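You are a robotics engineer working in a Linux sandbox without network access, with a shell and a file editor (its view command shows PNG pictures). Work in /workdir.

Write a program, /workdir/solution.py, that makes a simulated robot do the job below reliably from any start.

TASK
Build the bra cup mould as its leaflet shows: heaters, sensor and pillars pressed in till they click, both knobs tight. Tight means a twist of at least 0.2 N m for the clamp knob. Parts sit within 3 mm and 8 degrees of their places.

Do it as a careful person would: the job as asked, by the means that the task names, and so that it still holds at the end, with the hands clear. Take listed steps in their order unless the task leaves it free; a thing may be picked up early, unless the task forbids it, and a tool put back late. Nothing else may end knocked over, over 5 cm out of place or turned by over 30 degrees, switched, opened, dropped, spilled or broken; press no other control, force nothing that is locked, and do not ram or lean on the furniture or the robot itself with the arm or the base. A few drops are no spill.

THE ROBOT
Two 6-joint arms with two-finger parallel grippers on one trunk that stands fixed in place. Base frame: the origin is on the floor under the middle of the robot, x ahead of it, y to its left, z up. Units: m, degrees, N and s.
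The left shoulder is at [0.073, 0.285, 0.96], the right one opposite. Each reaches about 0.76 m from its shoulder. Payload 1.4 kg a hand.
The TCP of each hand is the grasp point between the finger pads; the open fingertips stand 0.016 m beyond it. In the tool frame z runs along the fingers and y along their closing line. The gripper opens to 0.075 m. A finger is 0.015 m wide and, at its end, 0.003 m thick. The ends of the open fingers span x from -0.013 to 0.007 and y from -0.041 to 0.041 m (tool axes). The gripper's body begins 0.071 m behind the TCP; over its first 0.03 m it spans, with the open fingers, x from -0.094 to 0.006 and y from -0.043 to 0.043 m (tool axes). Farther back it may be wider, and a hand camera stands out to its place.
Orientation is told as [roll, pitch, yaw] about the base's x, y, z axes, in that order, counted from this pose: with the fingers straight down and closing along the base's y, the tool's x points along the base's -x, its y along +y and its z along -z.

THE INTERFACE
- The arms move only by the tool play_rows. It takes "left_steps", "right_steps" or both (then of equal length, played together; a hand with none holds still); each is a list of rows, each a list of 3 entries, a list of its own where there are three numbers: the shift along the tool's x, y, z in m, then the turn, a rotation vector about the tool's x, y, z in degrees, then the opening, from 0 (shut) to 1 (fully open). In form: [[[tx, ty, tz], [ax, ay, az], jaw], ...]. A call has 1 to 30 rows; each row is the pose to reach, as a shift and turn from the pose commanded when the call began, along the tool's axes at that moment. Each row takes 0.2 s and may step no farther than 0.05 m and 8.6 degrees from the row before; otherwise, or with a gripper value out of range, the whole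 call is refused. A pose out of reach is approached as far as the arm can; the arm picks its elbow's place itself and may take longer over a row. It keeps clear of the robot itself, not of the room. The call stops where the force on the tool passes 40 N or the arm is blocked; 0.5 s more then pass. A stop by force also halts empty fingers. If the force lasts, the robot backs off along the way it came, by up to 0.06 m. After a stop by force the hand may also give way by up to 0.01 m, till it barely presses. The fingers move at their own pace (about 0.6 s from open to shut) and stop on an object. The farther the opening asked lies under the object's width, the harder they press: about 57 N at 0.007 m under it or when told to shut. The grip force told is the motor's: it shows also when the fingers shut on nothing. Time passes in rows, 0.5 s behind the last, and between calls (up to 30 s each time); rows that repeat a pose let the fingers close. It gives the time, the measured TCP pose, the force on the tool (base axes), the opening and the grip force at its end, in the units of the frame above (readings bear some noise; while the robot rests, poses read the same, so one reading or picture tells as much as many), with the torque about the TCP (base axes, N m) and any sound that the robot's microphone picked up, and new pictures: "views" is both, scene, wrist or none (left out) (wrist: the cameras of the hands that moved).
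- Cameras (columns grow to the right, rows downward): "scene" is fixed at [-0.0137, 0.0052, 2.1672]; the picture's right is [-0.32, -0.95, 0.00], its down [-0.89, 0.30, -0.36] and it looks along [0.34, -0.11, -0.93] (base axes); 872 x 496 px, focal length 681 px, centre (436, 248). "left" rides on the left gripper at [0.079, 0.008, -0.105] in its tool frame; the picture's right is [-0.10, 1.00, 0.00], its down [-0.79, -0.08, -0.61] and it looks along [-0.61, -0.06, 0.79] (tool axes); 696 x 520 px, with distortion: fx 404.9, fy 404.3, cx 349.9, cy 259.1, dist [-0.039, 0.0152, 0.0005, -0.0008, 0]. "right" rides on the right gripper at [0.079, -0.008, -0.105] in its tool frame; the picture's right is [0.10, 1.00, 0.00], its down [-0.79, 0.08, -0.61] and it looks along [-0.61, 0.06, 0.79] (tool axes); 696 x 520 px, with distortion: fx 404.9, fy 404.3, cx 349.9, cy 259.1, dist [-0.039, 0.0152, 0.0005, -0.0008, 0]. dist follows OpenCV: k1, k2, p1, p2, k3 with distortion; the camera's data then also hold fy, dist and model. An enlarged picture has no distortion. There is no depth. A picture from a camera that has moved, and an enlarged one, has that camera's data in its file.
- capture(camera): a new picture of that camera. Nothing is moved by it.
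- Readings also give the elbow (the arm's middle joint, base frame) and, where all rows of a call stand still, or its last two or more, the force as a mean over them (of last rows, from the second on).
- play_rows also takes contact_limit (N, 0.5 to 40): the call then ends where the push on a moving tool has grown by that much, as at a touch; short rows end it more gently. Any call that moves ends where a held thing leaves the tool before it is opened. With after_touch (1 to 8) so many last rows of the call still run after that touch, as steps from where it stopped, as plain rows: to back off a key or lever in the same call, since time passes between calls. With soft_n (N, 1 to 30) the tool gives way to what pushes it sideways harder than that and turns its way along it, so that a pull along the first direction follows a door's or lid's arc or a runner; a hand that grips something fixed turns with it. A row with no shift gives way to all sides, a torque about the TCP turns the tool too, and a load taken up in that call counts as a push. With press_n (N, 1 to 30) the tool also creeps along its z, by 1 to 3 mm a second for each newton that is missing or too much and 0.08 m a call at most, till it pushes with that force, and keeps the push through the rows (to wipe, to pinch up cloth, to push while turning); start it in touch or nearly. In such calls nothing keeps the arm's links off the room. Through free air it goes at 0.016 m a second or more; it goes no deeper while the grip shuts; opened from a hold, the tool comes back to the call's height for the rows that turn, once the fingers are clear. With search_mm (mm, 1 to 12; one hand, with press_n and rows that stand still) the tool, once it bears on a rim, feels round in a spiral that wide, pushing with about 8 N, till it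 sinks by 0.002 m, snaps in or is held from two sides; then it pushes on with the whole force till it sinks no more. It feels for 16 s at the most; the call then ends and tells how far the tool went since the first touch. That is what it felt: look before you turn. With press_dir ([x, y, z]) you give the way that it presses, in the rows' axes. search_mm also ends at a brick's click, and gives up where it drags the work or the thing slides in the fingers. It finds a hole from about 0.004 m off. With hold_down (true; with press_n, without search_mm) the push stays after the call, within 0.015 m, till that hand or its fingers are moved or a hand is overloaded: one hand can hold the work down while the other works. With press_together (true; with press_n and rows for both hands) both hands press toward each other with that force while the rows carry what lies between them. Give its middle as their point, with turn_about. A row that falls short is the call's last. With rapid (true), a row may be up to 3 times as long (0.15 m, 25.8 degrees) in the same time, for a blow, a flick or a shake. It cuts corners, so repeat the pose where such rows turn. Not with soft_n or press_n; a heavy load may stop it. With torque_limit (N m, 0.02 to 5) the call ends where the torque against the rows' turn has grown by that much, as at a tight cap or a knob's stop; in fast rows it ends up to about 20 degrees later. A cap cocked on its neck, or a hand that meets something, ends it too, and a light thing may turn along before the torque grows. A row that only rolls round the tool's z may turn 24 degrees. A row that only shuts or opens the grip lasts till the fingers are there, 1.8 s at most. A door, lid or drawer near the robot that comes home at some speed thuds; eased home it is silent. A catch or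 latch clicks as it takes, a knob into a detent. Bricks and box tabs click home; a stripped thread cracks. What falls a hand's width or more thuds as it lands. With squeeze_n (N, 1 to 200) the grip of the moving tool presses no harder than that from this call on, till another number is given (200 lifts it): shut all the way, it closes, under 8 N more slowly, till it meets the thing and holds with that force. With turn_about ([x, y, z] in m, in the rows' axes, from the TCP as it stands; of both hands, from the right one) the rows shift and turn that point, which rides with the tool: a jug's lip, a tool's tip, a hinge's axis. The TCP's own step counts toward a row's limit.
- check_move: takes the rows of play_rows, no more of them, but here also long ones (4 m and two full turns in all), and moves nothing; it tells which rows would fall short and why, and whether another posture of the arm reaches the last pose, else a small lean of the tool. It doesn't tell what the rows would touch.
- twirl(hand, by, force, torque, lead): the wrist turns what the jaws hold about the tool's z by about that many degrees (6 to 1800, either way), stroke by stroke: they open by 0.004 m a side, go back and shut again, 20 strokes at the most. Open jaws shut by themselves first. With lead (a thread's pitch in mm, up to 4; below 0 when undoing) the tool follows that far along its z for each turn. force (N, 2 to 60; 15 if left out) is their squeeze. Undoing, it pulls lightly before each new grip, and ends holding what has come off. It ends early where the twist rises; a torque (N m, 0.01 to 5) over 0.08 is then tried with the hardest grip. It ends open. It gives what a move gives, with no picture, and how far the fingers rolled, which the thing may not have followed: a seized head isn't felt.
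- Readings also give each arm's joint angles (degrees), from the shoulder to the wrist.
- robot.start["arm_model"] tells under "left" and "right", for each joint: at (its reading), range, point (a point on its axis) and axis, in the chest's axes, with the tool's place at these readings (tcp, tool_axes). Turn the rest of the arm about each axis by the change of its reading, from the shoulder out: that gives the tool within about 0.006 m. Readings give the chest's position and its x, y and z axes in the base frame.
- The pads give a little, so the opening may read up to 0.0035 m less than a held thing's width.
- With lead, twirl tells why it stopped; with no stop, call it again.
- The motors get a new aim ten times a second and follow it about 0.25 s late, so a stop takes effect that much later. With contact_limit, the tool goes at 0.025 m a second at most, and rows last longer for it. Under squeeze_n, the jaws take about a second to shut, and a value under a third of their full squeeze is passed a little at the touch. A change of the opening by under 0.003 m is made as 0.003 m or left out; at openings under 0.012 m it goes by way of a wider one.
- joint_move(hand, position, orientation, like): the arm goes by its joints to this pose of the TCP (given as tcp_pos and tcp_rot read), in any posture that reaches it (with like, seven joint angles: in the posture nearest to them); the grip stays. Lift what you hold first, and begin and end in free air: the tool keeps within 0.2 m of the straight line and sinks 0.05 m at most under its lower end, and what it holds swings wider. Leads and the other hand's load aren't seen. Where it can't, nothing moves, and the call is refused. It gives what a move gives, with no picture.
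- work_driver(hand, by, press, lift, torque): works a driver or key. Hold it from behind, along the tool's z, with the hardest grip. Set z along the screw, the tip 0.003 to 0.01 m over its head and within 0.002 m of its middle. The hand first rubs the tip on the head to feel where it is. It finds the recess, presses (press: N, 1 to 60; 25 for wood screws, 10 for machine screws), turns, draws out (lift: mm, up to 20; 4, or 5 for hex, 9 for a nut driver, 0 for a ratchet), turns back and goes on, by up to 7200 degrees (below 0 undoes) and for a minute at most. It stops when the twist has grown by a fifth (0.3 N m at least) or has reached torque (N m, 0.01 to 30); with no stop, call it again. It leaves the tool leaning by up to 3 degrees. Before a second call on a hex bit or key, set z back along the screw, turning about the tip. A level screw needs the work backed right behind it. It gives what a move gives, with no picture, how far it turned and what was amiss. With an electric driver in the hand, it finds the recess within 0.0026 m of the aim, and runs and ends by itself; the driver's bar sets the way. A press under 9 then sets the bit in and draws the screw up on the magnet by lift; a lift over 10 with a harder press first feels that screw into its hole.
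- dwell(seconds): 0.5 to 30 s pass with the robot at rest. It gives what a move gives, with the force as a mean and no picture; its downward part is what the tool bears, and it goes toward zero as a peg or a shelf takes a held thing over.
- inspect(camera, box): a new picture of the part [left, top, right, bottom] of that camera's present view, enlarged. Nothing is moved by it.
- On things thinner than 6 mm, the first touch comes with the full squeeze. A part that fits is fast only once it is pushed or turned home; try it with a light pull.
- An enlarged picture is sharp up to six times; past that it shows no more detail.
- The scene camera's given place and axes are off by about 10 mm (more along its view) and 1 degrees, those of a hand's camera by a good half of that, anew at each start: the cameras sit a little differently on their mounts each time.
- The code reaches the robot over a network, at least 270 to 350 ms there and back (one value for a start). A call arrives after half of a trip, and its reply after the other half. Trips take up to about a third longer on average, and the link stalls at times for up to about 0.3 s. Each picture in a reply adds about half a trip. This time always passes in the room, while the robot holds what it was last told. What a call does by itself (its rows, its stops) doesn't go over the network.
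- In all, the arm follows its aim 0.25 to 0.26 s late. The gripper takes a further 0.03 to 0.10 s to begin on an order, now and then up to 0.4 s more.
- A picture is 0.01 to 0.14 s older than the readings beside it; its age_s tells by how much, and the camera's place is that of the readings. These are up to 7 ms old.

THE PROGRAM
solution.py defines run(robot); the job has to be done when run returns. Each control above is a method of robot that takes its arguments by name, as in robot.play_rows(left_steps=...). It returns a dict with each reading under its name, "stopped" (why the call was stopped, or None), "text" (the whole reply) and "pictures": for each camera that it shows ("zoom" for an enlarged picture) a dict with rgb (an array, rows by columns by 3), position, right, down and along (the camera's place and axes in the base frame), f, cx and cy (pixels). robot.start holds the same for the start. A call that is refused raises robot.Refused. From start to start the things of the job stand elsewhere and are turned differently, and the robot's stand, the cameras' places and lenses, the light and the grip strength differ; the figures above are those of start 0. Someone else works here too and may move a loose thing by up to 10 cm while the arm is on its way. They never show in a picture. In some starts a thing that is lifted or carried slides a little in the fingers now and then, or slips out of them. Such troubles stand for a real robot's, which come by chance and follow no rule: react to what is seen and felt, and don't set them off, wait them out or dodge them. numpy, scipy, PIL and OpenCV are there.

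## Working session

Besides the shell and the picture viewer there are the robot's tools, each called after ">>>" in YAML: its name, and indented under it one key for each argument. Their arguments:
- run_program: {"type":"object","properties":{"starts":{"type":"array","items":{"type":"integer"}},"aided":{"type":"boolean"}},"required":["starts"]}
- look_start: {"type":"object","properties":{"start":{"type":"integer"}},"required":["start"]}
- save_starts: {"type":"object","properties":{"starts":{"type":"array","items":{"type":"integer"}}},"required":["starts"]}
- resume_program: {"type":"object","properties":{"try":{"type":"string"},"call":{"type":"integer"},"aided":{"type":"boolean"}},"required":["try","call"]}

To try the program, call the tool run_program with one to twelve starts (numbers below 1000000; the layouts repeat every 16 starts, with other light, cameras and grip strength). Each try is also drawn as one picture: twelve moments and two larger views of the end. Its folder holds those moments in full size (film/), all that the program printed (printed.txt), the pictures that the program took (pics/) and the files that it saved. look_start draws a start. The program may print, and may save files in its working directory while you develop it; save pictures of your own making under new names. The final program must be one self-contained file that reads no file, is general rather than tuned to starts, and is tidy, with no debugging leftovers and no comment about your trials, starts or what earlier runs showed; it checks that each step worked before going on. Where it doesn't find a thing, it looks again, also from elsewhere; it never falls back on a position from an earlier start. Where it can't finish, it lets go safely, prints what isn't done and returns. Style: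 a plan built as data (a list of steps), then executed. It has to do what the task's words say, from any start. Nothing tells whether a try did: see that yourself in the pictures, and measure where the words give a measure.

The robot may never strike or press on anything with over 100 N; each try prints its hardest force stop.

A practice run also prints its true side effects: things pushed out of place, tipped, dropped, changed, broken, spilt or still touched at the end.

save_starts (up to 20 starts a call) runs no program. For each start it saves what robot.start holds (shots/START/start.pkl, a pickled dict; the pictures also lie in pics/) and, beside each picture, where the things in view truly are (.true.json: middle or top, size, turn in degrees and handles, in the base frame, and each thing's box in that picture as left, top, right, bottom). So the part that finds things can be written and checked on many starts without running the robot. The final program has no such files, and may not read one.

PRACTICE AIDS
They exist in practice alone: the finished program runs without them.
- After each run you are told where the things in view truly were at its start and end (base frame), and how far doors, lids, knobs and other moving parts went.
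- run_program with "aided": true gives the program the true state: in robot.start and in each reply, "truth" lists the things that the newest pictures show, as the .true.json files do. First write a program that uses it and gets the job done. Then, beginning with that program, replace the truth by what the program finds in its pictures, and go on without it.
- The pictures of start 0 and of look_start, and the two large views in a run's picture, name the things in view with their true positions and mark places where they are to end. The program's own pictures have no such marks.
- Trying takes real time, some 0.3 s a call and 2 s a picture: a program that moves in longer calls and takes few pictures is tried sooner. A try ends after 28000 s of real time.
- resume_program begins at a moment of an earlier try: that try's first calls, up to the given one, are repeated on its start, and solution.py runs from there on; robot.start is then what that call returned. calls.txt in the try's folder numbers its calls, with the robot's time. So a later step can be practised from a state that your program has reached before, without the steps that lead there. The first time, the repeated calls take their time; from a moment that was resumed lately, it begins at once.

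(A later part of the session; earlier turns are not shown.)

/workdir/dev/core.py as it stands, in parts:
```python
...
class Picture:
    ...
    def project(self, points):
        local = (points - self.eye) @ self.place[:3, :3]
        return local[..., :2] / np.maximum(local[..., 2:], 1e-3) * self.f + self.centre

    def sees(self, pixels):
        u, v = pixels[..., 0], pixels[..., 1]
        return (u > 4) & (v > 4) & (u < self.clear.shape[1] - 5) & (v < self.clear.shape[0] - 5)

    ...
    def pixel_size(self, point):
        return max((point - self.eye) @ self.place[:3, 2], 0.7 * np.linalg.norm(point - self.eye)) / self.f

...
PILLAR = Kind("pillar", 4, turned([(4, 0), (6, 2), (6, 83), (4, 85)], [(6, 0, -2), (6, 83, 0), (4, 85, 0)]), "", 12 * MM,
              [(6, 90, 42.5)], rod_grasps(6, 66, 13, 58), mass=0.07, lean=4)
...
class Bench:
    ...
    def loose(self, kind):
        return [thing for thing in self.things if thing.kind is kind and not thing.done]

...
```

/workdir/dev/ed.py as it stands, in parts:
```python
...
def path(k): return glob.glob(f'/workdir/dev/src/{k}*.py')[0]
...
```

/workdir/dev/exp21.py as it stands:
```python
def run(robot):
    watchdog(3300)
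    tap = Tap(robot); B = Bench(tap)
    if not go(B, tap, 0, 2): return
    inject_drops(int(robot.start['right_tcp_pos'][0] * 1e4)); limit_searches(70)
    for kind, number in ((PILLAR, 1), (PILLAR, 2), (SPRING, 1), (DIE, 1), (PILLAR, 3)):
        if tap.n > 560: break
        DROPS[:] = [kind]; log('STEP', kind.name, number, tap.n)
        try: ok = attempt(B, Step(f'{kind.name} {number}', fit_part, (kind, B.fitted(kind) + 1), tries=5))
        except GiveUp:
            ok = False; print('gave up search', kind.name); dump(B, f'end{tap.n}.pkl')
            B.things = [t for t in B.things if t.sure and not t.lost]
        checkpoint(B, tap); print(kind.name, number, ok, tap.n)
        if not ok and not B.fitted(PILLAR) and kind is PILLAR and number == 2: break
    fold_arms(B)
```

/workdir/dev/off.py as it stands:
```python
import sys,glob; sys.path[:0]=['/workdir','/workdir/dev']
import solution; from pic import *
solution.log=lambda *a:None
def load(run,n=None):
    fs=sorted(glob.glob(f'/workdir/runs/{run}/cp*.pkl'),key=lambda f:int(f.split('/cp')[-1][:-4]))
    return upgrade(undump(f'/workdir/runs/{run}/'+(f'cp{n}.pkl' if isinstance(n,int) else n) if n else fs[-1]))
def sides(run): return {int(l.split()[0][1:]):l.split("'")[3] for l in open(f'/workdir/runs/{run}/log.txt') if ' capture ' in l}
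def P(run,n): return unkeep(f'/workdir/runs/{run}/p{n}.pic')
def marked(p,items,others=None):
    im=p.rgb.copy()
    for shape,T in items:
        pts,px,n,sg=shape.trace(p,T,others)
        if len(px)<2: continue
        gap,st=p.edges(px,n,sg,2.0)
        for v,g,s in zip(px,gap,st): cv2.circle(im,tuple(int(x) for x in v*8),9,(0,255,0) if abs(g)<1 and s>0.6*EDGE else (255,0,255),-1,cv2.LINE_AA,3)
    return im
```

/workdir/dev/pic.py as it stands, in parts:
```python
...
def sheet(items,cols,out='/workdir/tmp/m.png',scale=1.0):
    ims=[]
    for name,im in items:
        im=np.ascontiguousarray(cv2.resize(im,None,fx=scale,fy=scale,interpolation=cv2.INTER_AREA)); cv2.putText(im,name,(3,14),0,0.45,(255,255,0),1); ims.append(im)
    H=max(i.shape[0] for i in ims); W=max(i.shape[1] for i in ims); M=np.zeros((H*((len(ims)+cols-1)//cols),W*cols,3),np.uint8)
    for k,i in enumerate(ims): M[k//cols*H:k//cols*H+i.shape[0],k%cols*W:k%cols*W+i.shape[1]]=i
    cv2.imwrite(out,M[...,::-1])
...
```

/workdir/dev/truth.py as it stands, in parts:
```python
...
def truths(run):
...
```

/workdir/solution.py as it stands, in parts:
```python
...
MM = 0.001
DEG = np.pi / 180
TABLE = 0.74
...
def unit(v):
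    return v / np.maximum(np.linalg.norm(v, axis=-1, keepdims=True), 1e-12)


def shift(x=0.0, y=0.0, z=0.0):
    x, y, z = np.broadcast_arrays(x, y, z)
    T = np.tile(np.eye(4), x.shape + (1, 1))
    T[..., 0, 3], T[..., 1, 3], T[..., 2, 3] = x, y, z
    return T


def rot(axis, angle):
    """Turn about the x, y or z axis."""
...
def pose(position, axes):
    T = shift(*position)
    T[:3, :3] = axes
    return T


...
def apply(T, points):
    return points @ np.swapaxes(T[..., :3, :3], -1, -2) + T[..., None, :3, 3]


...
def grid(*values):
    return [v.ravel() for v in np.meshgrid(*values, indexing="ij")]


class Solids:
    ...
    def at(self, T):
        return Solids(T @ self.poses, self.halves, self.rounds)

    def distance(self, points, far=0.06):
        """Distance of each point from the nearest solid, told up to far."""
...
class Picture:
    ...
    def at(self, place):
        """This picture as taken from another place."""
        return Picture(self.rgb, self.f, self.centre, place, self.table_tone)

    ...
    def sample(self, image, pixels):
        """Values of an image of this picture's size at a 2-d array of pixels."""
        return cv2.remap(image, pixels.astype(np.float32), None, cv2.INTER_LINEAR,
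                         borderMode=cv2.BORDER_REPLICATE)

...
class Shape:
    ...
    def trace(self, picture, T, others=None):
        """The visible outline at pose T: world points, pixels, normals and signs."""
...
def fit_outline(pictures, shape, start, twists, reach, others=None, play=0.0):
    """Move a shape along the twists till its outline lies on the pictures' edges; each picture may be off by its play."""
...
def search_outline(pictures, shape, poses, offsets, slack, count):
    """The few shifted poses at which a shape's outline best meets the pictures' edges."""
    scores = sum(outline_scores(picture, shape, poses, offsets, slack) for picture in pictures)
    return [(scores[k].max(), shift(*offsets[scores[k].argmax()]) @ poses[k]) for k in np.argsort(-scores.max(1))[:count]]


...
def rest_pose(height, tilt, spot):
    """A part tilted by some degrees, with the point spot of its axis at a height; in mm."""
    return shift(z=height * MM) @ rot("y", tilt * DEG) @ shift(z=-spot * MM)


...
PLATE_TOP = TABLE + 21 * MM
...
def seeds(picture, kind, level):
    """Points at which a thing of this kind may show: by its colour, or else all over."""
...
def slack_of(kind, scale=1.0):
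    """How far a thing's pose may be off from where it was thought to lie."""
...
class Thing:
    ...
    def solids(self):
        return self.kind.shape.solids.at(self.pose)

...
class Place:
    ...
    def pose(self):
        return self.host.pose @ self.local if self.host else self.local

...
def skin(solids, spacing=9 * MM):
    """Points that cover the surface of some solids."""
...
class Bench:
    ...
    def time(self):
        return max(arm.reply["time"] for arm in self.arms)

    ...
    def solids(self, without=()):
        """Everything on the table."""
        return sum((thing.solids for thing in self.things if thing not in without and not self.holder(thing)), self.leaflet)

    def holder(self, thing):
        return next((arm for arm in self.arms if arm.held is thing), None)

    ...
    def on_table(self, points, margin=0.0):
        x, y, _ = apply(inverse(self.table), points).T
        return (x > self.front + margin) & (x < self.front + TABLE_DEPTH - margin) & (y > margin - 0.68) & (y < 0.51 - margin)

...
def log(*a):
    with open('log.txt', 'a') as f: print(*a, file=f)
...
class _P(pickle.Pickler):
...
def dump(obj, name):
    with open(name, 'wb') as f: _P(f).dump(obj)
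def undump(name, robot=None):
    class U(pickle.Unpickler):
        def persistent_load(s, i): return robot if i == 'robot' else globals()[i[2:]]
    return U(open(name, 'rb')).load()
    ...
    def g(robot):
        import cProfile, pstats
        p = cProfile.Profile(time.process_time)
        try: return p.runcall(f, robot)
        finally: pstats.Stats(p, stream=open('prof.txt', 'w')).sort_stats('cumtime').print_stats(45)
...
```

>>> run_program:
  starts: [1,3,6,7,13]
  aided: true

```text
start 1: the program ran to its end; ended at 1434 s after 465 calls; force stops 0; side effects: none; picture: runs/050_start1/film.png
truly, at the start (base frame, m): die spring middle [0.42, -0.038, 0.763], turned -19.0 degrees; die spring middle [0.358, 0.065, 0.763], turned 41.0 degrees; die spring middle [0.65, -0.038, 0.763], turned 116.0 degrees; die spring middle [0.44, -0.189, 0.763], turned 126.0 degrees; cup die middle [0.443, 0.443, 0.78], turned -83.0 degrees; cup die middle [0.383, 0.288, 0.77], turned -37.0 degrees; clamp frame middle [0.605, 0.425, 0.766], turned 91.0 degrees; guide pillar middle [0.619, -0.176, 0.787], turned -97.0 degrees; guide pillar middle [0.614, -0.225, 0.787], turned -97.0 degrees; guide pillar middle [0.608, -0.275, 0.787], turned -97.0 degrees; guide pillar middle [0.602, -0.325, 0.787], turned -97.0 degrees; heater cartridge middle [0.598, -0.464, 0.748], turned 153.0 degrees; heater cartridge middle [0.409, 0.018, 0.748], turned -94.0 degrees; heater cartridge middle [0.437, -0.347, 0.748], turned 166.0 degrees; heater cartridge middle [0.482, -0.447, 0.748], turned 16.0 degrees; heat sensor middle [0.391, -0.146, 0.746], turned -62.0 degrees
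truly, at the end (base frame, m): die spring middle [0.583, 0.13, 0.785], turned -3.0 degrees; die spring middle [0.665, 0.063, 0.75], turned -178.0 degrees; die spring middle [0.65, -0.038, 0.763], turned 116.0 degrees; die spring middle [0.44, -0.189, 0.763], turned 126.0 degrees; cup die middle [0.524, 0.069, 0.778], turned -10.0 degrees; cup die middle [0.383, 0.288, 0.77], turned -37.0 degrees; clamp frame middle [0.605, 0.425, 0.766], turned 90.0 degrees; guide pillar middle [0.572, 0.248, 0.746], turned 37.0 degrees; guide pillar middle [0.583, 0.131, 0.788], turned -25.0 degrees; guide pillar middle [0.581, -0.047, 0.804], turned -77.0 degrees; guide pillar middle [0.534, -0.271, 0.768], turned 87.0 degrees; heater cartridge middle [0.598, -0.464, 0.748], turned 153.0 degrees; heater cartridge middle [0.409, 0.018, 0.748], turned -94.0 degrees; heater cartridge middle [0.437, -0.347, 0.748], turned 166.0 degrees; heater cartridge middle [0.482, -0.447, 0.748], turned 16.0 degrees; heat sensor middle [0.391, -0.146, 0.746], turned -62.0 degrees
END 118 cpu 113 MB 253
pillar 1: the pillar has slipped out (injected)
pillar 1 True 184
pillar 2: the pillar has slipped out (injected)
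gave up search pillar
pillar 2 False 271
spring 1: the spring has slipped out (injected)
spring 1 True 333
die 1: the die has slipped out (injected)
die 1 True 377
pillar 3: the pillar has slipped out (injected)
gave up search pillar
pillar 3 False 463

start 3: the program ran to its end; ended at 1194 s after 415 calls; force stops 0; side effects: none; picture: runs/050_start3/film.png
truly, at the start (base frame, m): die spring middle [0.426, -0.501, 0.763], turned 33.0 degrees; die spring middle [0.356, -0.33, 0.763], turned 55.0 degrees; die spring middle [0.696, -0.52, 0.763], turned -4.0 degrees; die spring middle [0.383, -0.251, 0.763], turned 96.0 degrees; cup die middle [0.327, 0.232, 0.78], turned -92.0 degrees; cup die middle [0.323, 0.092, 0.78], turned -92.0 degrees; clamp frame middle [0.591, 0.331, 0.766], turned -21.0 degrees; guide pillar middle [0.58, -0.285, 0.787], turned -90.0 degrees; guide pillar middle [0.58, -0.335, 0.787], turned -90.0 degrees; guide pillar middle [0.58, -0.385, 0.787], turned -90.0 degrees; guide pillar middle [0.58, -0.435, 0.787], turned -90.0 degrees; heater cartridge middle [0.443, -0.435, 0.748], turned -171.0 degrees; heater cartridge middle [0.373, -0.077, 0.748], turned 149.0 degrees; heater cartridge middle [0.733, -0.447, 0.748], turned 133.0 degrees; heater cartridge middle [0.675, -0.323, 0.748], turned 5.0 degrees; heat sensor middle [0.325, -0.458, 0.746], turned 55.0 degrees
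truly, at the end (base frame, m): die spring middle [0.62, -0.222, 0.75], turned 170.0 degrees; die spring middle [0.356, -0.33, 0.763], turned 55.0 degrees; die spring middle [0.696, -0.52, 0.763], turned -4.0 degrees; die spring middle [0.553, 0.037, 0.785], turned 40.0 degrees; cup die middle [0.435, 0.113, 0.77], turned -57.0 degrees; cup die middle [0.49, -0.021, 0.778], turned -117.0 degrees; clamp frame middle [0.563, 0.331, 0.764], turned -29.0 degrees; guide pillar middle [0.598, -0.187, 0.782], turned -61.0 degrees; guide pillar middle [0.552, 0.037, 0.788], turned 1.0 degrees; guide pillar middle [0.428, 0.037, 0.788], turned -97.0 degrees; guide pillar middle [0.552, -0.207, 0.788], turned -75.0 degrees; heater cartridge middle [0.443, -0.435, 0.748], turned -171.0 degrees; heater cartridge middle [0.373, -0.077, 0.748], turned 149.0 degrees; heater cartridge middle [0.733, -0.447, 0.748], turned 133.0 degrees; heater cartridge middle [0.675, -0.323, 0.748], turned 5.0 degrees; clamp knob middle [0.448, -0.371, 0.747], turned 87.0 degrees
END 117 cpu 121 MB 256
pillar 1: the pillar has slipped out (injected)
pillar 1 True 175
pillar 2: the pillar has slipped out (injected)
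pillar 2 True 225
spring 1: the spring has slipped out (injected)
spring 1 True 272
die 1: the die has slipped out (injected)
die 1 True 313
pillar 3: the pillar has slipped out (injected)
pillar 3: the hand does not get to the pillar
pillar 3 True 413

start 6: the program ran to its end; ended at 1007 s after 354 calls; force stops 0; side effects: none; picture: runs/050_start6/film.png
truly, at the start (base frame, m): die spring middle [0.336, -0.289, 0.763], turned 168.0 degrees; die spring middle [0.269, -0.31, 0.763], turned -16.0 degrees; die spring middle [0.282, 0.018, 0.763], turned 12.0 degrees; die spring middle [0.483, -0.552, 0.763], turned 78.0 degrees; cup die middle [0.324, 0.423, 0.77], turned 8.0 degrees; cup die middle [0.324, 0.188, 0.78], turned -83.0 degrees; clamp frame middle [0.566, 0.376, 0.766], turned -17.0 degrees; guide pillar middle [0.495, -0.238, 0.787], turned -97.0 degrees; guide pillar middle [0.489, -0.288, 0.787], turned -97.0 degrees; guide pillar middle [0.482, -0.337, 0.787], turned -97.0 degrees; guide pillar middle [0.476, -0.387, 0.787], turned -97.0 degrees; heater cartridge middle [0.241, -0.254, 0.748], turned 41.0 degrees; heater cartridge middle [0.648, -0.284, 0.748], turned 3.0 degrees; heater cartridge middle [0.283, -0.047, 0.748], turned -167.0 degrees; heater cartridge middle [0.315, -0.108, 0.748], turned 149.0 degrees; heat sensor middle [0.588, -0.283, 0.746], turned -47.0 degrees
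truly, at the end (base frame, m): die spring middle [0.336, -0.289, 0.763], turned 168.0 degrees; die spring middle [0.269, -0.31, 0.763], turned -16.0 degrees; die spring middle [0.501, 0.087, 0.785], turned -116.0 degrees; die spring middle [0.483, -0.552, 0.763], turned 78.0 degrees; cup die middle [0.324, 0.423, 0.77], turned 8.0 degrees; cup die middle [0.44, 0.029, 0.778], turned -123.0 degrees; clamp frame middle [0.559, 0.349, 0.754], turned -11.0 degrees; guide pillar middle [0.543, -0.02, 0.76], turned -95.0 degrees; guide pillar middle [0.474, -0.053, 0.804], turned -103.0 degrees; guide pillar middle [0.378, 0.087, 0.788], turned -61.0 degrees; guide pillar middle [0.502, 0.087, 0.788], turned -105.0 degrees; heater cartridge middle [0.241, -0.254, 0.748], turned 41.0 degrees; heater cartridge middle [0.648, -0.284, 0.748], turned 3.0 degrees; heater cartridge middle [0.283, -0.047, 0.748], turned -167.0 degrees; heater cartridge middle [0.315, -0.108, 0.748], turned 149.0 degrees; heat sensor middle [0.588, -0.283, 0.746], turned -47.0 degrees
END 103 cpu 121 MB 256
pillar 1: the pillar has slipped out (injected)
pillar 1 True 145
pillar 2: the pillar has slipped out (injected)
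pillar 2 True 186
spring 1: the spring has slipped out (injected)
spring 1 True 250
die 1: the die has slipped out (injected)
die 1 True 269
pillar 3: the pillar has slipped out (injected)
gave up search pillar
pillar 3 False 353

start 7: the program ran to its end; ended at 1576 s after 516 calls; force stops 0; side effects: none; picture: runs/050_start7/film.png
truly, at the start (base frame, m): die spring middle [0.313, 0.048, 0.763], turned 141.0 degrees; die spring middle [0.405, -0.295, 0.763], turned 14.0 degrees; die spring middle [0.284, -0.163, 0.763], turned -179.0 degrees; die spring middle [0.645, -0.401, 0.763], turned -31.0 degrees; cup die middle [0.3, 0.312, 0.78], turned -91.0 degrees; cup die middle [0.298, 0.172, 0.78], turned -91.0 degrees; clamp frame middle [0.508, 0.321, 0.766], turned -3.0 degrees; guide pillar middle [0.53, -0.285, 0.787], turned -90.0 degrees; guide pillar middle [0.53, -0.335, 0.787], turned -90.0 degrees; guide pillar middle [0.53, -0.385, 0.787], turned -90.0 degrees; guide pillar middle [0.53, -0.435, 0.787], turned -90.0 degrees; heater cartridge middle [0.239, -0.182, 0.748], turned -175.0 degrees; heater cartridge middle [0.315, -0.239, 0.748], turned -28.0 degrees; heater cartridge middle [0.551, -0.144, 0.748], turned -16.0 degrees; heater cartridge middle [0.32, -0.394, 0.748], turned 114.0 degrees; heat sensor middle [0.599, -0.486, 0.746], turned -145.0 degrees
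truly, at the end (base frame, m): die spring middle [0.227, -0.411, 0.75], turned 56.0 degrees; die spring middle [0.405, -0.295, 0.763], turned 14.0 degrees; die spring middle [0.502, 0.038, 0.785], turned -141.0 degrees; die spring middle [0.645, -0.401, 0.763], turned -31.0 degrees; cup die middle [0.301, 0.313, 0.78], turned -90.0 degrees; cup die middle [0.44, -0.021, 0.778], turned -156.0 degrees; clamp frame middle [0.592, 0.19, 0.766], turned -55.0 degrees; guide pillar middle [0.458, -0.126, 0.768], turned 126.0 degrees; guide pillar middle [0.378, 0.037, 0.788], turned 166.0 degrees; guide pillar middle [0.502, 0.037, 0.788], turned -74.0 degrees; guide pillar middle [0.466, -0.246, 0.746], turned 93.0 degrees; heater cartridge middle [0.239, -0.182, 0.748], turned -175.0 degrees; heater cartridge middle [0.315, -0.239, 0.748], turned -28.0 degrees; heater cartridge middle [0.551, -0.144, 0.748], turned -16.0 degrees; heater cartridge middle [0.32, -0.394, 0.748], turned 114.0 degrees; heat sensor middle [0.599, -0.486, 0.746], turned -145.0 degrees
END 135 cpu 104 MB 253
pillar 1: the pillar has slipped out (injected)
pillar 1 True 193
pillar 2: the pillar has slipped out (injected)
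pillar 2 True 239
spring 1: the spring has slipped out (injected)
spring 1: the spring has slipped out
spring 1 True 381
die 1: the die has slipped out (injected)
die 1 True 422
pillar 3: the pillar has slipped out (injected)
gave up search pillar
pillar 3 False 515

start 13: the program ran to its end; ended at 1370 s after 481 calls; force stops 0; side effects: none; picture: runs/050_start13/film.png
truly, at the start (base frame, m): die spring middle [0.342, -0.397, 0.763], turned -179.0 degrees; die spring middle [0.613, -0.398, 0.763], turned 108.0 degrees; die spring middle [0.263, -0.427, 0.763], turned -54.0 degrees; die spring middle [0.378, -0.316, 0.763], turned 125.0 degrees; cup die middle [0.254, 0.343, 0.771], turned 87.0 degrees; cup die middle [0.267, 0.024, 0.768], turned -114.0 degrees; clamp frame middle [0.474, 0.259, 0.766], turned -94.0 degrees; guide pillar middle [0.524, -0.282, 0.787], turned -90.0 degrees; guide pillar middle [0.524, -0.332, 0.787], turned -90.0 degrees; guide pillar middle [0.524, -0.382, 0.787], turned -90.0 degrees; guide pillar middle [0.525, -0.432, 0.787], turned -90.0 degrees; heater cartridge middle [0.343, -0.444, 0.748], turned -104.0 degrees; heater cartridge middle [0.309, -0.107, 0.748], turned -39.0 degrees; heater cartridge middle [0.51, -0.56, 0.748], turned 134.0 degrees; heater cartridge middle [0.324, -0.243, 0.748], turned 158.0 degrees; heat sensor middle [0.676, -0.402, 0.746], turned -30.0 degrees
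truly, at the end (base frame, m): die spring middle [0.342, -0.397, 0.763], turned -179.0 degrees; die spring middle [0.562, -0.275, 0.763], turned 115.0 degrees; die spring middle [0.263, -0.427, 0.763], turned -54.0 degrees; die spring middle [0.503, 0.038, 0.785], turned 88.0 degrees; cup die middle [0.254, 0.343, 0.771], turned 87.0 degrees; cup die middle [0.44, -0.021, 0.778], turned 146.0 degrees; clamp frame middle [0.474, 0.259, 0.766], turned -94.0 degrees; guide pillar middle [0.469, -0.204, 0.768], turned -68.0 degrees; guide pillar middle [0.502, 0.037, 0.788], turned 104.0 degrees; guide pillar middle [0.497, -0.234, 0.774], turned -155.0 degrees; guide pillar middle [0.419, -0.037, 0.797], turned 163.0 degrees; heater cartridge middle [0.343, -0.444, 0.748], turned -104.0 degrees; heater cartridge middle [0.309, -0.107, 0.748], turned -39.0 degrees; heater cartridge middle [0.51, -0.56, 0.748], turned 134.0 degrees; heat sensor middle [0.676, -0.402, 0.746], turned -30.0 degrees; clamp knob middle [0.306, -0.178, 0.747], turned -132.0 degrees
END 107 cpu 118 MB 261
pillar 1: the pillar has slipped out (injected)
pillar 1 True 220
pillar 2: the pillar has slipped out (injected)
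gave up search pillar
pillar 2 False 312
spring 1: the spring has slipped out (injected)
spring 1 True 358
die 1: the die has slipped out (injected)
die 1 True 395
pillar 3: the pillar has slipped out (injected)
gave up search pillar
pillar 3 False 480
```

```bash
cd /workdir; for s in 1 3 6 7 13; do echo "== $s"; grep "^STEP pi\|^STEP sp\|^STEP di\|^DROP\|^SEARCHED\|^sift.*True\|^TROUBLE\|^put\|^room" runs/050_start$s/log.txt | sed -n '/STEP pillar 1/,$p' | grep -v injected | cut -c1-75 | tr '\n' ';' | sed 's/STEP/\nSTEP/g'; echo; done
```

```text
== 1

STEP pillar 1 118;DROP pillar 127 [603. 141. 844.];sift pillar 1.69 True [604. 196. 746.];SEARCHED pillar 7 missing 0;put pillar height -6.4 heard ;
STEP pillar 2 184;DROP pillar 196 [ 625. -270.  887.];SEARCHED pillar 71 missing 1;
STEP spring 1 271;DROP spring 285 [578. 117. 893.];sift spring 0.93 True [659.  53. 750.];SEARCHED spring 20 missing 0;put spring height 1.4 heard ;
STEP die 1 333;DROP die 344 [529.  60. 824.];sift die 1.43 True [529.  38. 790.];SEARCHED die 7 missing 0;put die height -1.8 heard ;
STEP pillar 3 377;DROP pillar 387 [577. -54. 831.];sift pillar 1.05 True [520. 287. 746.];SEARCHED pillar 72 missing 1;
== 3

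STEP pillar 1 117;DROP pillar 128 [ 584. -199.  826.];sift pillar 1.49 True [ 341. -773.  746.];SEARCHED pillar 21 missing 0;put pillar height -3.7 heard snap;
STEP pillar 2 175;DROP pillar 185 [446.  42. 901.];sift pillar 1.12 True [594. 191. 746.];SEARCHED pillar 13 missing 0;put pillar height -1.4 heard snap;
STEP spring 1 225;DROP spring 236 [ 582. -262.  832.];sift spring 1.32 True [ 607. -231.  750.];SEARCHED spring 11 missing 0;put spring height -2.6 heard ;
STEP die 1 272;DROP die 285 [406. 132. 819.];sift die 3.29 True [424. 114. 766.];SEARCHED die 4 missing 0;put die height -2.7 heard ;
STEP pillar 3 313;DROP pillar 326 [444. 168. 838.];sift pillar 1.03 True [346. 216. 746.];SEARCHED pillar 30 missing 0;TROUBLE 371 pillar 3 : the hand does not get to the pillar @ fit_part>move>;sift pillar 1.29 True [356.  40. 746.];SEARCHED pillar 4 missing 0;put pillar height 0.5 heard snap;
== 6

STEP pillar 1 103;DROP pillar 113 [536.  45. 951.];sift pillar 0.92 True [434. 250. 746.];SEARCHED pillar 6 missing 0;put pillar height -1.3 heard snap;
STEP pillar 2 145;DROP pillar 156 [473. -57. 826.];sift pillar 1.67 True [561. 248. 746.];SEARCHED pillar 6 missing 0;put pillar height -0.2 heard snap;
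STEP spring 1 186;DROP spring 199 [395.  13. 816.];sift spring 0.89 True [411. -21. 771.];SEARCHED spring 8 missing 0;put spring height -0.3 heard ;put spring height 0.2 heard ;
STEP die 1 250;DROP die 260 [429.  24. 820.];sift die 1.92 True [439.  26. 777.];SEARCHED die 4 missing 0;
STEP pillar 3 269;DROP pillar 278 [320. 145. 909.];SEARCHED pillar 71 missing 1;
== 7

STEP pillar 1 135;DROP pillar 147 [ 579. -243.  840.];sift pillar 1.26 True [423. 175. 746.];SEARCHED pillar 21 missing 0;put pillar height -1.0 heard snap;
STEP pillar 2 193;DROP pillar 204 [474. -59. 850.];sift pillar 1.4 True [548. 193. 746.];SEARCHED pillar 7 missing 0;put pillar height -1.7 heard snap;
STEP spring 1 239;DROP spring 250 [479.  16. 868.];sift spring 0.88 True [510.   1. 771.];SEARCHED spring 6 missing 0;put spring height 0.3 heard ;TROUBLE 290 spring 1 : the spring has slipped out @ fit_part>move>carry>put;SEARCHED spring 66 missing 1;put spring height 1.2 heard ;
STEP die 1 381;DROP die 392 [435.  -7. 910.];sift die 2.39 True [440. -21. 783.];SEARCHED die 4 missing 0;put die height -1.2 heard ;
STEP pillar 3 422;DROP pillar 438 [461. 201. 766.];SEARCHED pillar 72 missing 1;
== 13

STEP pillar 1 107;DROP pillar 119 [ 504. -186.  818.];sift pillar 1.07 True [ 782. -459.  746.];SEARCHED pillar 40 missing 0;put pillar height -1.6 heard snap;
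STEP pillar 2 220;DROP pillar 235 [ 491. -284.  817.];SEARCHED pillar 73 missing 1;
STEP spring 1 312;DROP spring 326 [ 625. -270.  863.];sift spring 1.12 True [ 545. -270.  750.];SEARCHED spring 6 missing 0;put spring height 1.4 heard ;
STEP die 1 358;DROP die 367 [434. -11. 829.];sift die 2.28 True [419.   7. 791.];SEARCHED die 4 missing 0;put die height -1.9 heard ;
STEP pillar 3 395;DROP pillar 405 [417. -42. 853.];sift pillar 1.63 True [ 477. -232.  767.];SEARCHED pillar 71 missing 1;
```

```bash
cd /workdir; cat dev/truth.py; cat > tmp/pt.py <<'EOF'
import sys; sys.path[:0]=['/workdir/dev']
from truth import *
for s in sys.argv[2:]:
    T=truths(f'050_start{s}'); seen=[]; print('==',s)
    for k in sorted(T):
        for t in T[k]:
            if sys.argv[1] in t['name']:
                import numpy as np
                c=np.array(t['centre'])
                if not any(np.linalg.norm(c-o)<.004 for o in seen):
                    seen.append(c)
                    if k>100: print('  ',k,t['centre'],'yaw',t['yaw'],'tilt',t['tilt'],end=';')
    print()
EOF
python3 tmp/pt.py pillar 1 3 6 7 13 | cut -c1-1300; python3 tmp/pt.py frame 3 6 7
```

```text
import pickle,glob,os
def truths(run):
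    out={}
    f=f'/workdir/runs/{run}/truth.pkl'
    if not os.path.exists(f): return out
    with open(f,'rb') as h:
        for _ in range(100000):
            try: n,t=pickle.load(h)
            except Exception: break
            out[n]=t
    return out
== 1
   133 [0.61, 0.203, 0.746] yaw -2.0 tilt 90;   151 [0.594, 0.152, 0.829] yaw -26.0 tilt 0;   166 [0.572, 0.248, 0.746] yaw 37.0 tilt 90;   166 [0.583, 0.131, 0.789] yaw -29.0 tilt 0;   202 [0.534, -0.271, 0.768] yaw 87.0 tilt 90;   393 [0.581, -0.047, 0.804] yaw -77.0 tilt 0;
== 3
   134 [0.598, -0.189, 0.782] yaw -64.0 tilt 0;   165 [0.547, 0.046, 0.832] yaw 0.0 tilt 1;   177 [0.552, 0.037, 0.788] yaw 1.0 tilt 0;   191 [0.368, 0.046, 0.746] yaw 167.0 tilt 90;   218 [0.554, -0.191, 0.826] yaw -75.0 tilt 0;   227 [0.552, -0.207, 0.788] yaw -75.0 tilt 0;   392 [0.426, 0.023, 0.823] yaw -102.0 tilt 1;   402 [0.424, 0.019, 0.823] yaw -102.0 tilt 1;
== 6
   119 [0.543, -0.02, 0.76] yaw -95.0 tilt 70;   135 [0.493, 0.098, 0.83] yaw -104.0 tilt 1;   147 [0.502, 0.087, 0.788] yaw -105.0 tilt 0;   162 [0.474, -0.053, 0.804] yaw -103.0 tilt 0;   179 [0.389, 0.096, 0.831] yaw -60.0 tilt 0;   190 [0.378, 0.087, 0.788] yaw -61.0 tilt 0;
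== 7
   153 [0.466, -0.246, 0.746] yaw 93.0 tilt 90;   183 [0.506, 0.024, 0.828] yaw -75.0 tilt 0;   195 [0.502, 0.037, 0.788] yaw -74.0 tilt 0;   210 [0.426, -0.082, 0.768] yaw -54.0 tilt 90;   229 [0.37, 0.023, 0.828] yaw 166.0 tilt 0;   243 [0.378, 0.037, 0.788] yaw 166.0 tilt 0;   398 [0.458, -0.126, 0.768] yaw 126.0 tilt 90;
== 13
   125 [0.471, -0.207, 0.768] yaw -68.0 tilt 90;   176 [0.491, 0.033, 0.831] yaw 105.0 tilt 1;   186 [0.488, 0.03, 0.824] yaw 105.0 tilt 1;   223 [0.502, 0.037, 0.788] yaw 104.0 tilt 0;   241 [0.509, -0.287, 0.804] yaw -121.0 tilt 0;   411 [0.497, -0.234, 0.774] yaw -155.0 tilt 81;   411 [0.419, -0.037, 0.797] yaw 163.0 tilt 51;
== 3
   332 [0.563, 0.332, 0.765] yaw -30.0 tilt 6;
== 6
   284 [0.559, 0.349, 0.754] yaw -11.0 tilt 0;   342 [0.389, 0.132, 0.793] yaw -84.0 tilt 19;
== 7
   445 [0.592, 0.19, 0.766] yaw -55.0 tilt 0;
```

```bash
cd /workdir; cat > tmp/dp.py <<'EOF'
import sys; sys.path[:0]=['/workdir/dev']
from off import *
from truth import truths
import glob
# (start, first call, last call, true centre, yaw, tilt)
CASES=[(1,128,140,(.61,.203,.746),-2,90),(1,197,271,(.534,-.271,.768),87,90),(1,388,463,(.581,-.047,.804),0,0),
(3,129,153,(.598,-.189,.782),0,0),(3,186,202,(.368,.046,.746),167,90),(6,114,123,(.543,-.02,.76),-95,70),(6,157,166,(.474,-.053,.804),0,0),
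(7,148,172,(.466,-.246,.746),93,90),(7,205,215,(.426,-.082,.768),-54,90),(7,439,515,(.458,-.126,.768),126,90),(13,120,163,(.471,-.207,.768),-68,90),(13,236,312,(.509,-.287,.804),0,0),
(13,406,480,(.497,-.234,.774),-155,81),(13,406,480,(.419,-.037,.797),163,51)]
def pics(s,a,b):
    ns=sorted(int(f.split('/p')[-1][:-4]) for f in glob.glob(f'/workdir/runs/050_start{s}/p*.pic'))
    return [n for n in ns if a<=n<=b]
def offset(s):
    B=load(f'050_start{s}',sorted(int(f.split('/cp')[-1][:-4]) for f in glob.glob(f'/workdir/runs/050_start{s}/cp*.pkl'))[1])
    T=truths(f'050_start{s}'); tr=[t['centre'] for k in sorted(T) if k<100 for t in T[k] if 'pillar' in t['name']]
    ps=np.array([t.middle for t in B.loose(PILLAR)]); tr=np.unique(np.array(tr),axis=0)
    return (ps.mean(0)-np.array([tr[np.linalg.norm(tr-p,axis=1).argmin()] for p in ps]).mean(0))*[1,1,0]
if __name__=='__main__':
    ims=[]
    for s,a,b,c,yaw,tilt in CASES:
        c=np.array(c)+offset(s); k=0
        for n in pics(s,a,b):
            p=P(f'050_start{s}',n); u=p.project(c)
            if p.sees(u) and p.clear[int(u[1]),int(u[0])] and np.linalg.norm(c-p.eye)<.55:
                h=.075/p.pixel_size(c); M=np.array([[1,0,h-u[0]],[0,1,h-u[1]]])*100/h
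                ims.append((f'{s}:{n} t{tilt}',cv2.warpAffine(p.rgb,M,(200,200),flags=cv2.INTER_CUBIC))); k+=1
                if k==2: break
    sheet(ims,7)
EOF
python3 tmp/dp.py
```

```text
(no output)
```

View /workdir/tmp/m.png

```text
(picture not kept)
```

```bash
cd /workdir; for f in $(grep -l "^TROUBLE.*left the tool" runs/04[6-9]_*/log.txt); do grep -n "^TROUBLE.*left the tool" $f | grep -v "knob" | while IFS=: read ln rest; do echo "$f $(echo $rest | cut -c1-40) $(sed -n "${ln}p" $f | sed 's/.*@//')"; sed -n "1,${ln}p" $f | grep "^   #\|^seize" | tail -4 | cut -c1-100; done; done
```

```text
runs/046_start1/log.txt TROUBLE 225 fit heater 1 of 4 : the left  recover>free_hands>set_down>put>bring>travel>steer>follow>send
   #222 t627.0 play_rows r n1 p[0.2619, -0.2926, 1.0855] F[-0.8, 0.9, -0.8] w0.0325 g0.0 
   #223 capture {'camera': 'left'}
   #224 t629.0 joint_move l n0 p[0.6, 0.086, 0.7861] F[1.7, -0.5, -2.5] w0.0146 g52.9 
   #225 t632.0 play_rows l n15 p[0.5329, 0.0823, 0.8188] F[1.5, -0.5, -1.8] w0.0 g38.2 stopped in ro
runs/046_start13/log.txt TROUBLE 552 fit pillar 4 of 4 : the righ  fit_part>move>carry>lift>line>follow>send
   #550 t1249.2 play_rows r n5 p[0.5257, -0.4363, 0.8194] F[-1.5, 0.8, 0.8] w0.0282 g0.0 
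seize pillar right miss [-0.3  0.8 -0.4 -0.2 -0.1 -0.1] tilt 0
   #551 t1250.8 play_rows r n1 p[0.5255, -0.4364, 0.818] F[-0.9, 0.8, 0.4] w0.0109 g53.2 
   #552 t1253.5 play_rows r n7 p[0.5287, -0.4349, 0.8644] F[-1.5, 0.5, -1.3] w0.0 g40.1 stopped in r
runs/046_start2/log.txt TROUBLE 943 fit spring 4 of 4 : the righ  fit_part>move>carry>put>bring>travel>steer>follow>send
seize spring right miss [-2.8  0.1 -1.3  0.4 -0.5 -0. ] tilt 15
   #941 t1938.1 play_rows r n1 p[0.5582, -0.4525, 0.7862] F[-0.4, 0.7, -0.4] w0.0194 g20.4 
   #942 t1939.8 play_rows r n4 p[0.5591, -0.4518, 0.8066] F[4.1, -1.1, -1.2] w0.0194 g20.9 
   #943 t1941.9 play_rows r n14 p[0.5622, -0.3865, 0.8484] F[-2.1, 0.4, 0.4] w0.0 g44.5 stopped in r
runs/046_start6/log.txt TROUBLE 650 fit frame 1 of 1 : the left   fit_part>move>carry>lift>line>follow>send
   #648 t1460.9 play_rows l n1 p[0.566, 0.3764, 0.7777] F[-1.4, -0.2, 0.1] w0.0311 g0.1 
seize frame left miss [ 1.9  0.6  2.  -0.3  0.   0.1] tilt 20
   #649 t1462.1 play_rows l n1 p[0.5664, 0.3763, 0.778] F[0.1, -0.9, 0.1] w0.0159 g54.1 
   #650 t1463.8 play_rows l n4 p[0.5755, 0.3766, 0.8164] F[-0.5, 0.1, -0.9] w0.0 g41.3 stopped in ro
runs/047_start10/log.txt TROUBLE 717 fit frame 1 of 1 : the left   fit_part>move>carry>lift>line>follow>send
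   #715 t1988.6 play_rows l n5 p[0.4855, 0.2598, 0.775] F[-1.2, 0.2, 0.2] w0.0311 g0.0 
seize frame left miss [ 0.2 -0.3  0.3 -0.  -0.1  0.1] tilt 31
   #716 t1989.9 play_rows l n1 p[0.4877, 0.2603, 0.7759] F[-2.2, 0.6, 0.0] w0.0158 g51.2 
   #717 t1991.5 play_rows l n4 p[0.5078, 0.2584, 0.8186] F[0.1, 0.4, -0.8] w0.0 g38.2 stopped in row
runs/047_start8/log.txt TROUBLE 130 fetch the parts that lie out  fetch_strays>move_aside>move>carry>put>bring>travel>steer>follow>send
seize heater right miss [ 0.4 -2.   3.2 -0.  -0.3 -0.1] tilt 39
   #128 t434.6 play_rows r n1 p[0.6845, -0.1888, 0.7603] F[3.0, 0.3, 0.1] w0.023 g9.8 
   #129 t436.2 play_rows r n4 p[0.683, -0.1902, 0.7745] F[1.4, 0.1, -1.9] w0.023 g9.9 
   #130 t441.4 play_rows r n30 p[0.5158, -0.1958, 1.0292] F[2.6, 0.8, 1.1] w0.0053 g0.0 heard: thud 
runs/048_start28/log.txt TROUBLE 500 fit die 1 of 2 : the left ar  fit_part>move>carry>put>bring>travel>steer>follow>send
seize die left miss [-0.  -1.3  1.5  0.2  0.   0.2] tilt 14
   #498 t1233.2 play_rows l n1 p[0.3351, 0.3817, 0.8071] F[0.8, -0.1, 0.0] w0.0066 g53.7 
   #499 t1235.7 play_rows l n8 p[0.3365, 0.3809, 0.8492] F[0.4, 0.2, -3.6] w0.0066 g53.9 
   #500 t1237.7 play_rows l n30 p[0.3763, 0.3601, 0.8803] F[-2.5, -0.4, 0.2] w0.0 g37.1 stopped in r
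runs/049_start22/log.txt TROUBLE 506 fit die 2 of 2 : the left ar  fit_part>move>carry>put>bring>travel>steer>follow>send
seize die left miss [ 0.4  0.8 -0.1 -0.3 -0.   0.3] tilt 18
   #504 t1286.2 play_rows l n1 p[0.2778, 0.4304, 0.8014] F[-0.6, 0.2, 1.5] w0.0077 g54.6 
   #505 t1288.7 play_rows l n8 p[0.2806, 0.433, 0.8455] F[0.0, -0.7, -2.3] w0.0077 g54.4 
   #506 t1291.8 play_rows l n30 p[0.295, 0.4407, 0.9077] F[-1.3, -0.6, -0.7] w0.0 g41.8 stopped in r
```

```bash
cd /workdir; cat > tmp/dp2.py <<'EOF'
import sys; sys.path[:0]=['/workdir/dev','/workdir/tmp']
from dp import *
import solution as S, re
def scans(s):
    """pictures of searches for pillars that are not close views"""
    out=[]; on=False; L=[l for l in open(f'/workdir/runs/050_start{s}/log.txt')]
    for i,l in enumerate(L):
        if l.startswith('TROUBLE') and 'injected' in l: end=int(l.split()[1])
        if l.startswith('SEARCH pillar'): on=True
        if l.startswith('SEARCHED'): on=False
        if on and ' capture ' in l and not L[i+1].startswith('recheck'): out.append((int(l.split()[0][1:]),end))
    return out
def trues(s,n,off): return [(np.array(c)+off,tilt) for ss,a,b,c,yaw,tilt in CASES if ss==s and a<=n]
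def survey_pics(s):
    L=[l for l in open(f'/workdir/runs/050_start{s}/log.txt')]; i=next(i for i,l in enumerate(L) if l.startswith('STEP find the parts')); ns=[]
    for l in L[i+1:]:
        if l.startswith(('recheck','sift','survey')): break
        if ' capture ' in l: ns.append(int(l.split()[0][1:]))
    return [P(f'050_start{s}',n) for n in ns]
def candidates_of(B,p,level,rest,keep=24):
    kind=PILLAR; others=B.solids()
    points=seeds(p,replace(kind,rests=[rest]),level); points=points[B.on_table(points,-0.04)]
    if level>TABLE: points=points[others.distance(points*[1,1,0]+level*Z)<0.04]
    offsets=np.stack(grid(*[np.arange(-32,32.1,4)*MM]*2,[0.0]),1); guesses=[]
    for pt in points:
        hs=np.arange(0,180,6 if rest[1] else 180)*DEG
        poses=list(shift(*pt[:2],level)@rot('z',hs)@rest_pose(*rest))
        guesses+=search_outline([p],kind.shape,poses,offsets,2.8*MM,2)
    guesses.sort(key=lambda g:-g[0])
    return [(sc,fit_outline([p],kind.shape,T,slack_of(kind),4.8*MM,others)) for sc,T in guesses[:keep]]
def inside(p,T):
    a,b=(p.project(apply(T,np.array([[0,0,z]])*MM))[0] for z in (8,77)); n=unit(b-a)[::-1]*[-1,1]*MM/p.pixel_size(T[:3,3])
    px=np.linspace(a,b,14)[:,None]+n*np.linspace(-4.5,4.5,9)[:,None]
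    t=p.sample(p.tone,px)-p.table_tone; light=t.mean(2)
    return np.percentile(np.ptp(t,axis=2),60), np.median(np.ptp(light,axis=1)), np.median(light.max(1))
if __name__=='__main__':
    import pickle
    rows=[]
    for s in map(int,sys.argv[1:]):
        off=offset(s); run=f'050_start{s}'; before=survey_pics(s)
        for n,end in scans(s):
            B=undump(f'runs/{run}/end{end}.pkl'); B.things=[t for t in B.things if not B.holder(t)]; p=P(run,n)
            for level in (TABLE,PLATE_TOP):
                for rest in ((6,90,42.5),(42.5,0,42.5)):
                    for rank,(sc,f) in enumerate(candidates_of(B,p,level,rest)):
                        if f.support<.45 or f.count<20: continue
                        m=(f.pose@shift(z=.0425))[:3,3]; d=min(np.linalg.norm(m-c) for c,_ in trues(s,n,off))
                        old=[fit_outline([q],PILLAR.shape,f.pose,.7*slack_of(PILLAR),3*MM,B.solids()) for q in before if len(PILLAR.shape.trace(q,f.pose,B.solids())[0])>25]
                        was=np.average([o.support for o in old],weights=[o.count+1 for o in old]) if old else np.nan
                        inS=np.mean(B.solids().distance(np.r_[skin(PILLAR.shape.solids.at(f.pose))])<-3*MM)
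                        rows.append((s,n,level>TABLE,rest[1],rank,sc,f.support,f.count,d,was,*inside(p,f.pose),inS,m,f.pose))
        print(s,len(scans(s)),len(rows),time.process_time(),flush=True)
    pickle.dump(rows,open(f'tmp/prow{sys.argv[1]}.pkl','wb'))
EOF
(timeout 560 python3 tmp/dp2.py 1 3 6 & timeout 560 python3 tmp/dp2.py 7 13; wait)
```

```text
7 21 266 132.523825795
1 26 338 169.933559406
3 13 507 259.064950206
6 14 662 353.760955238
13 35 791 388.949073348
```

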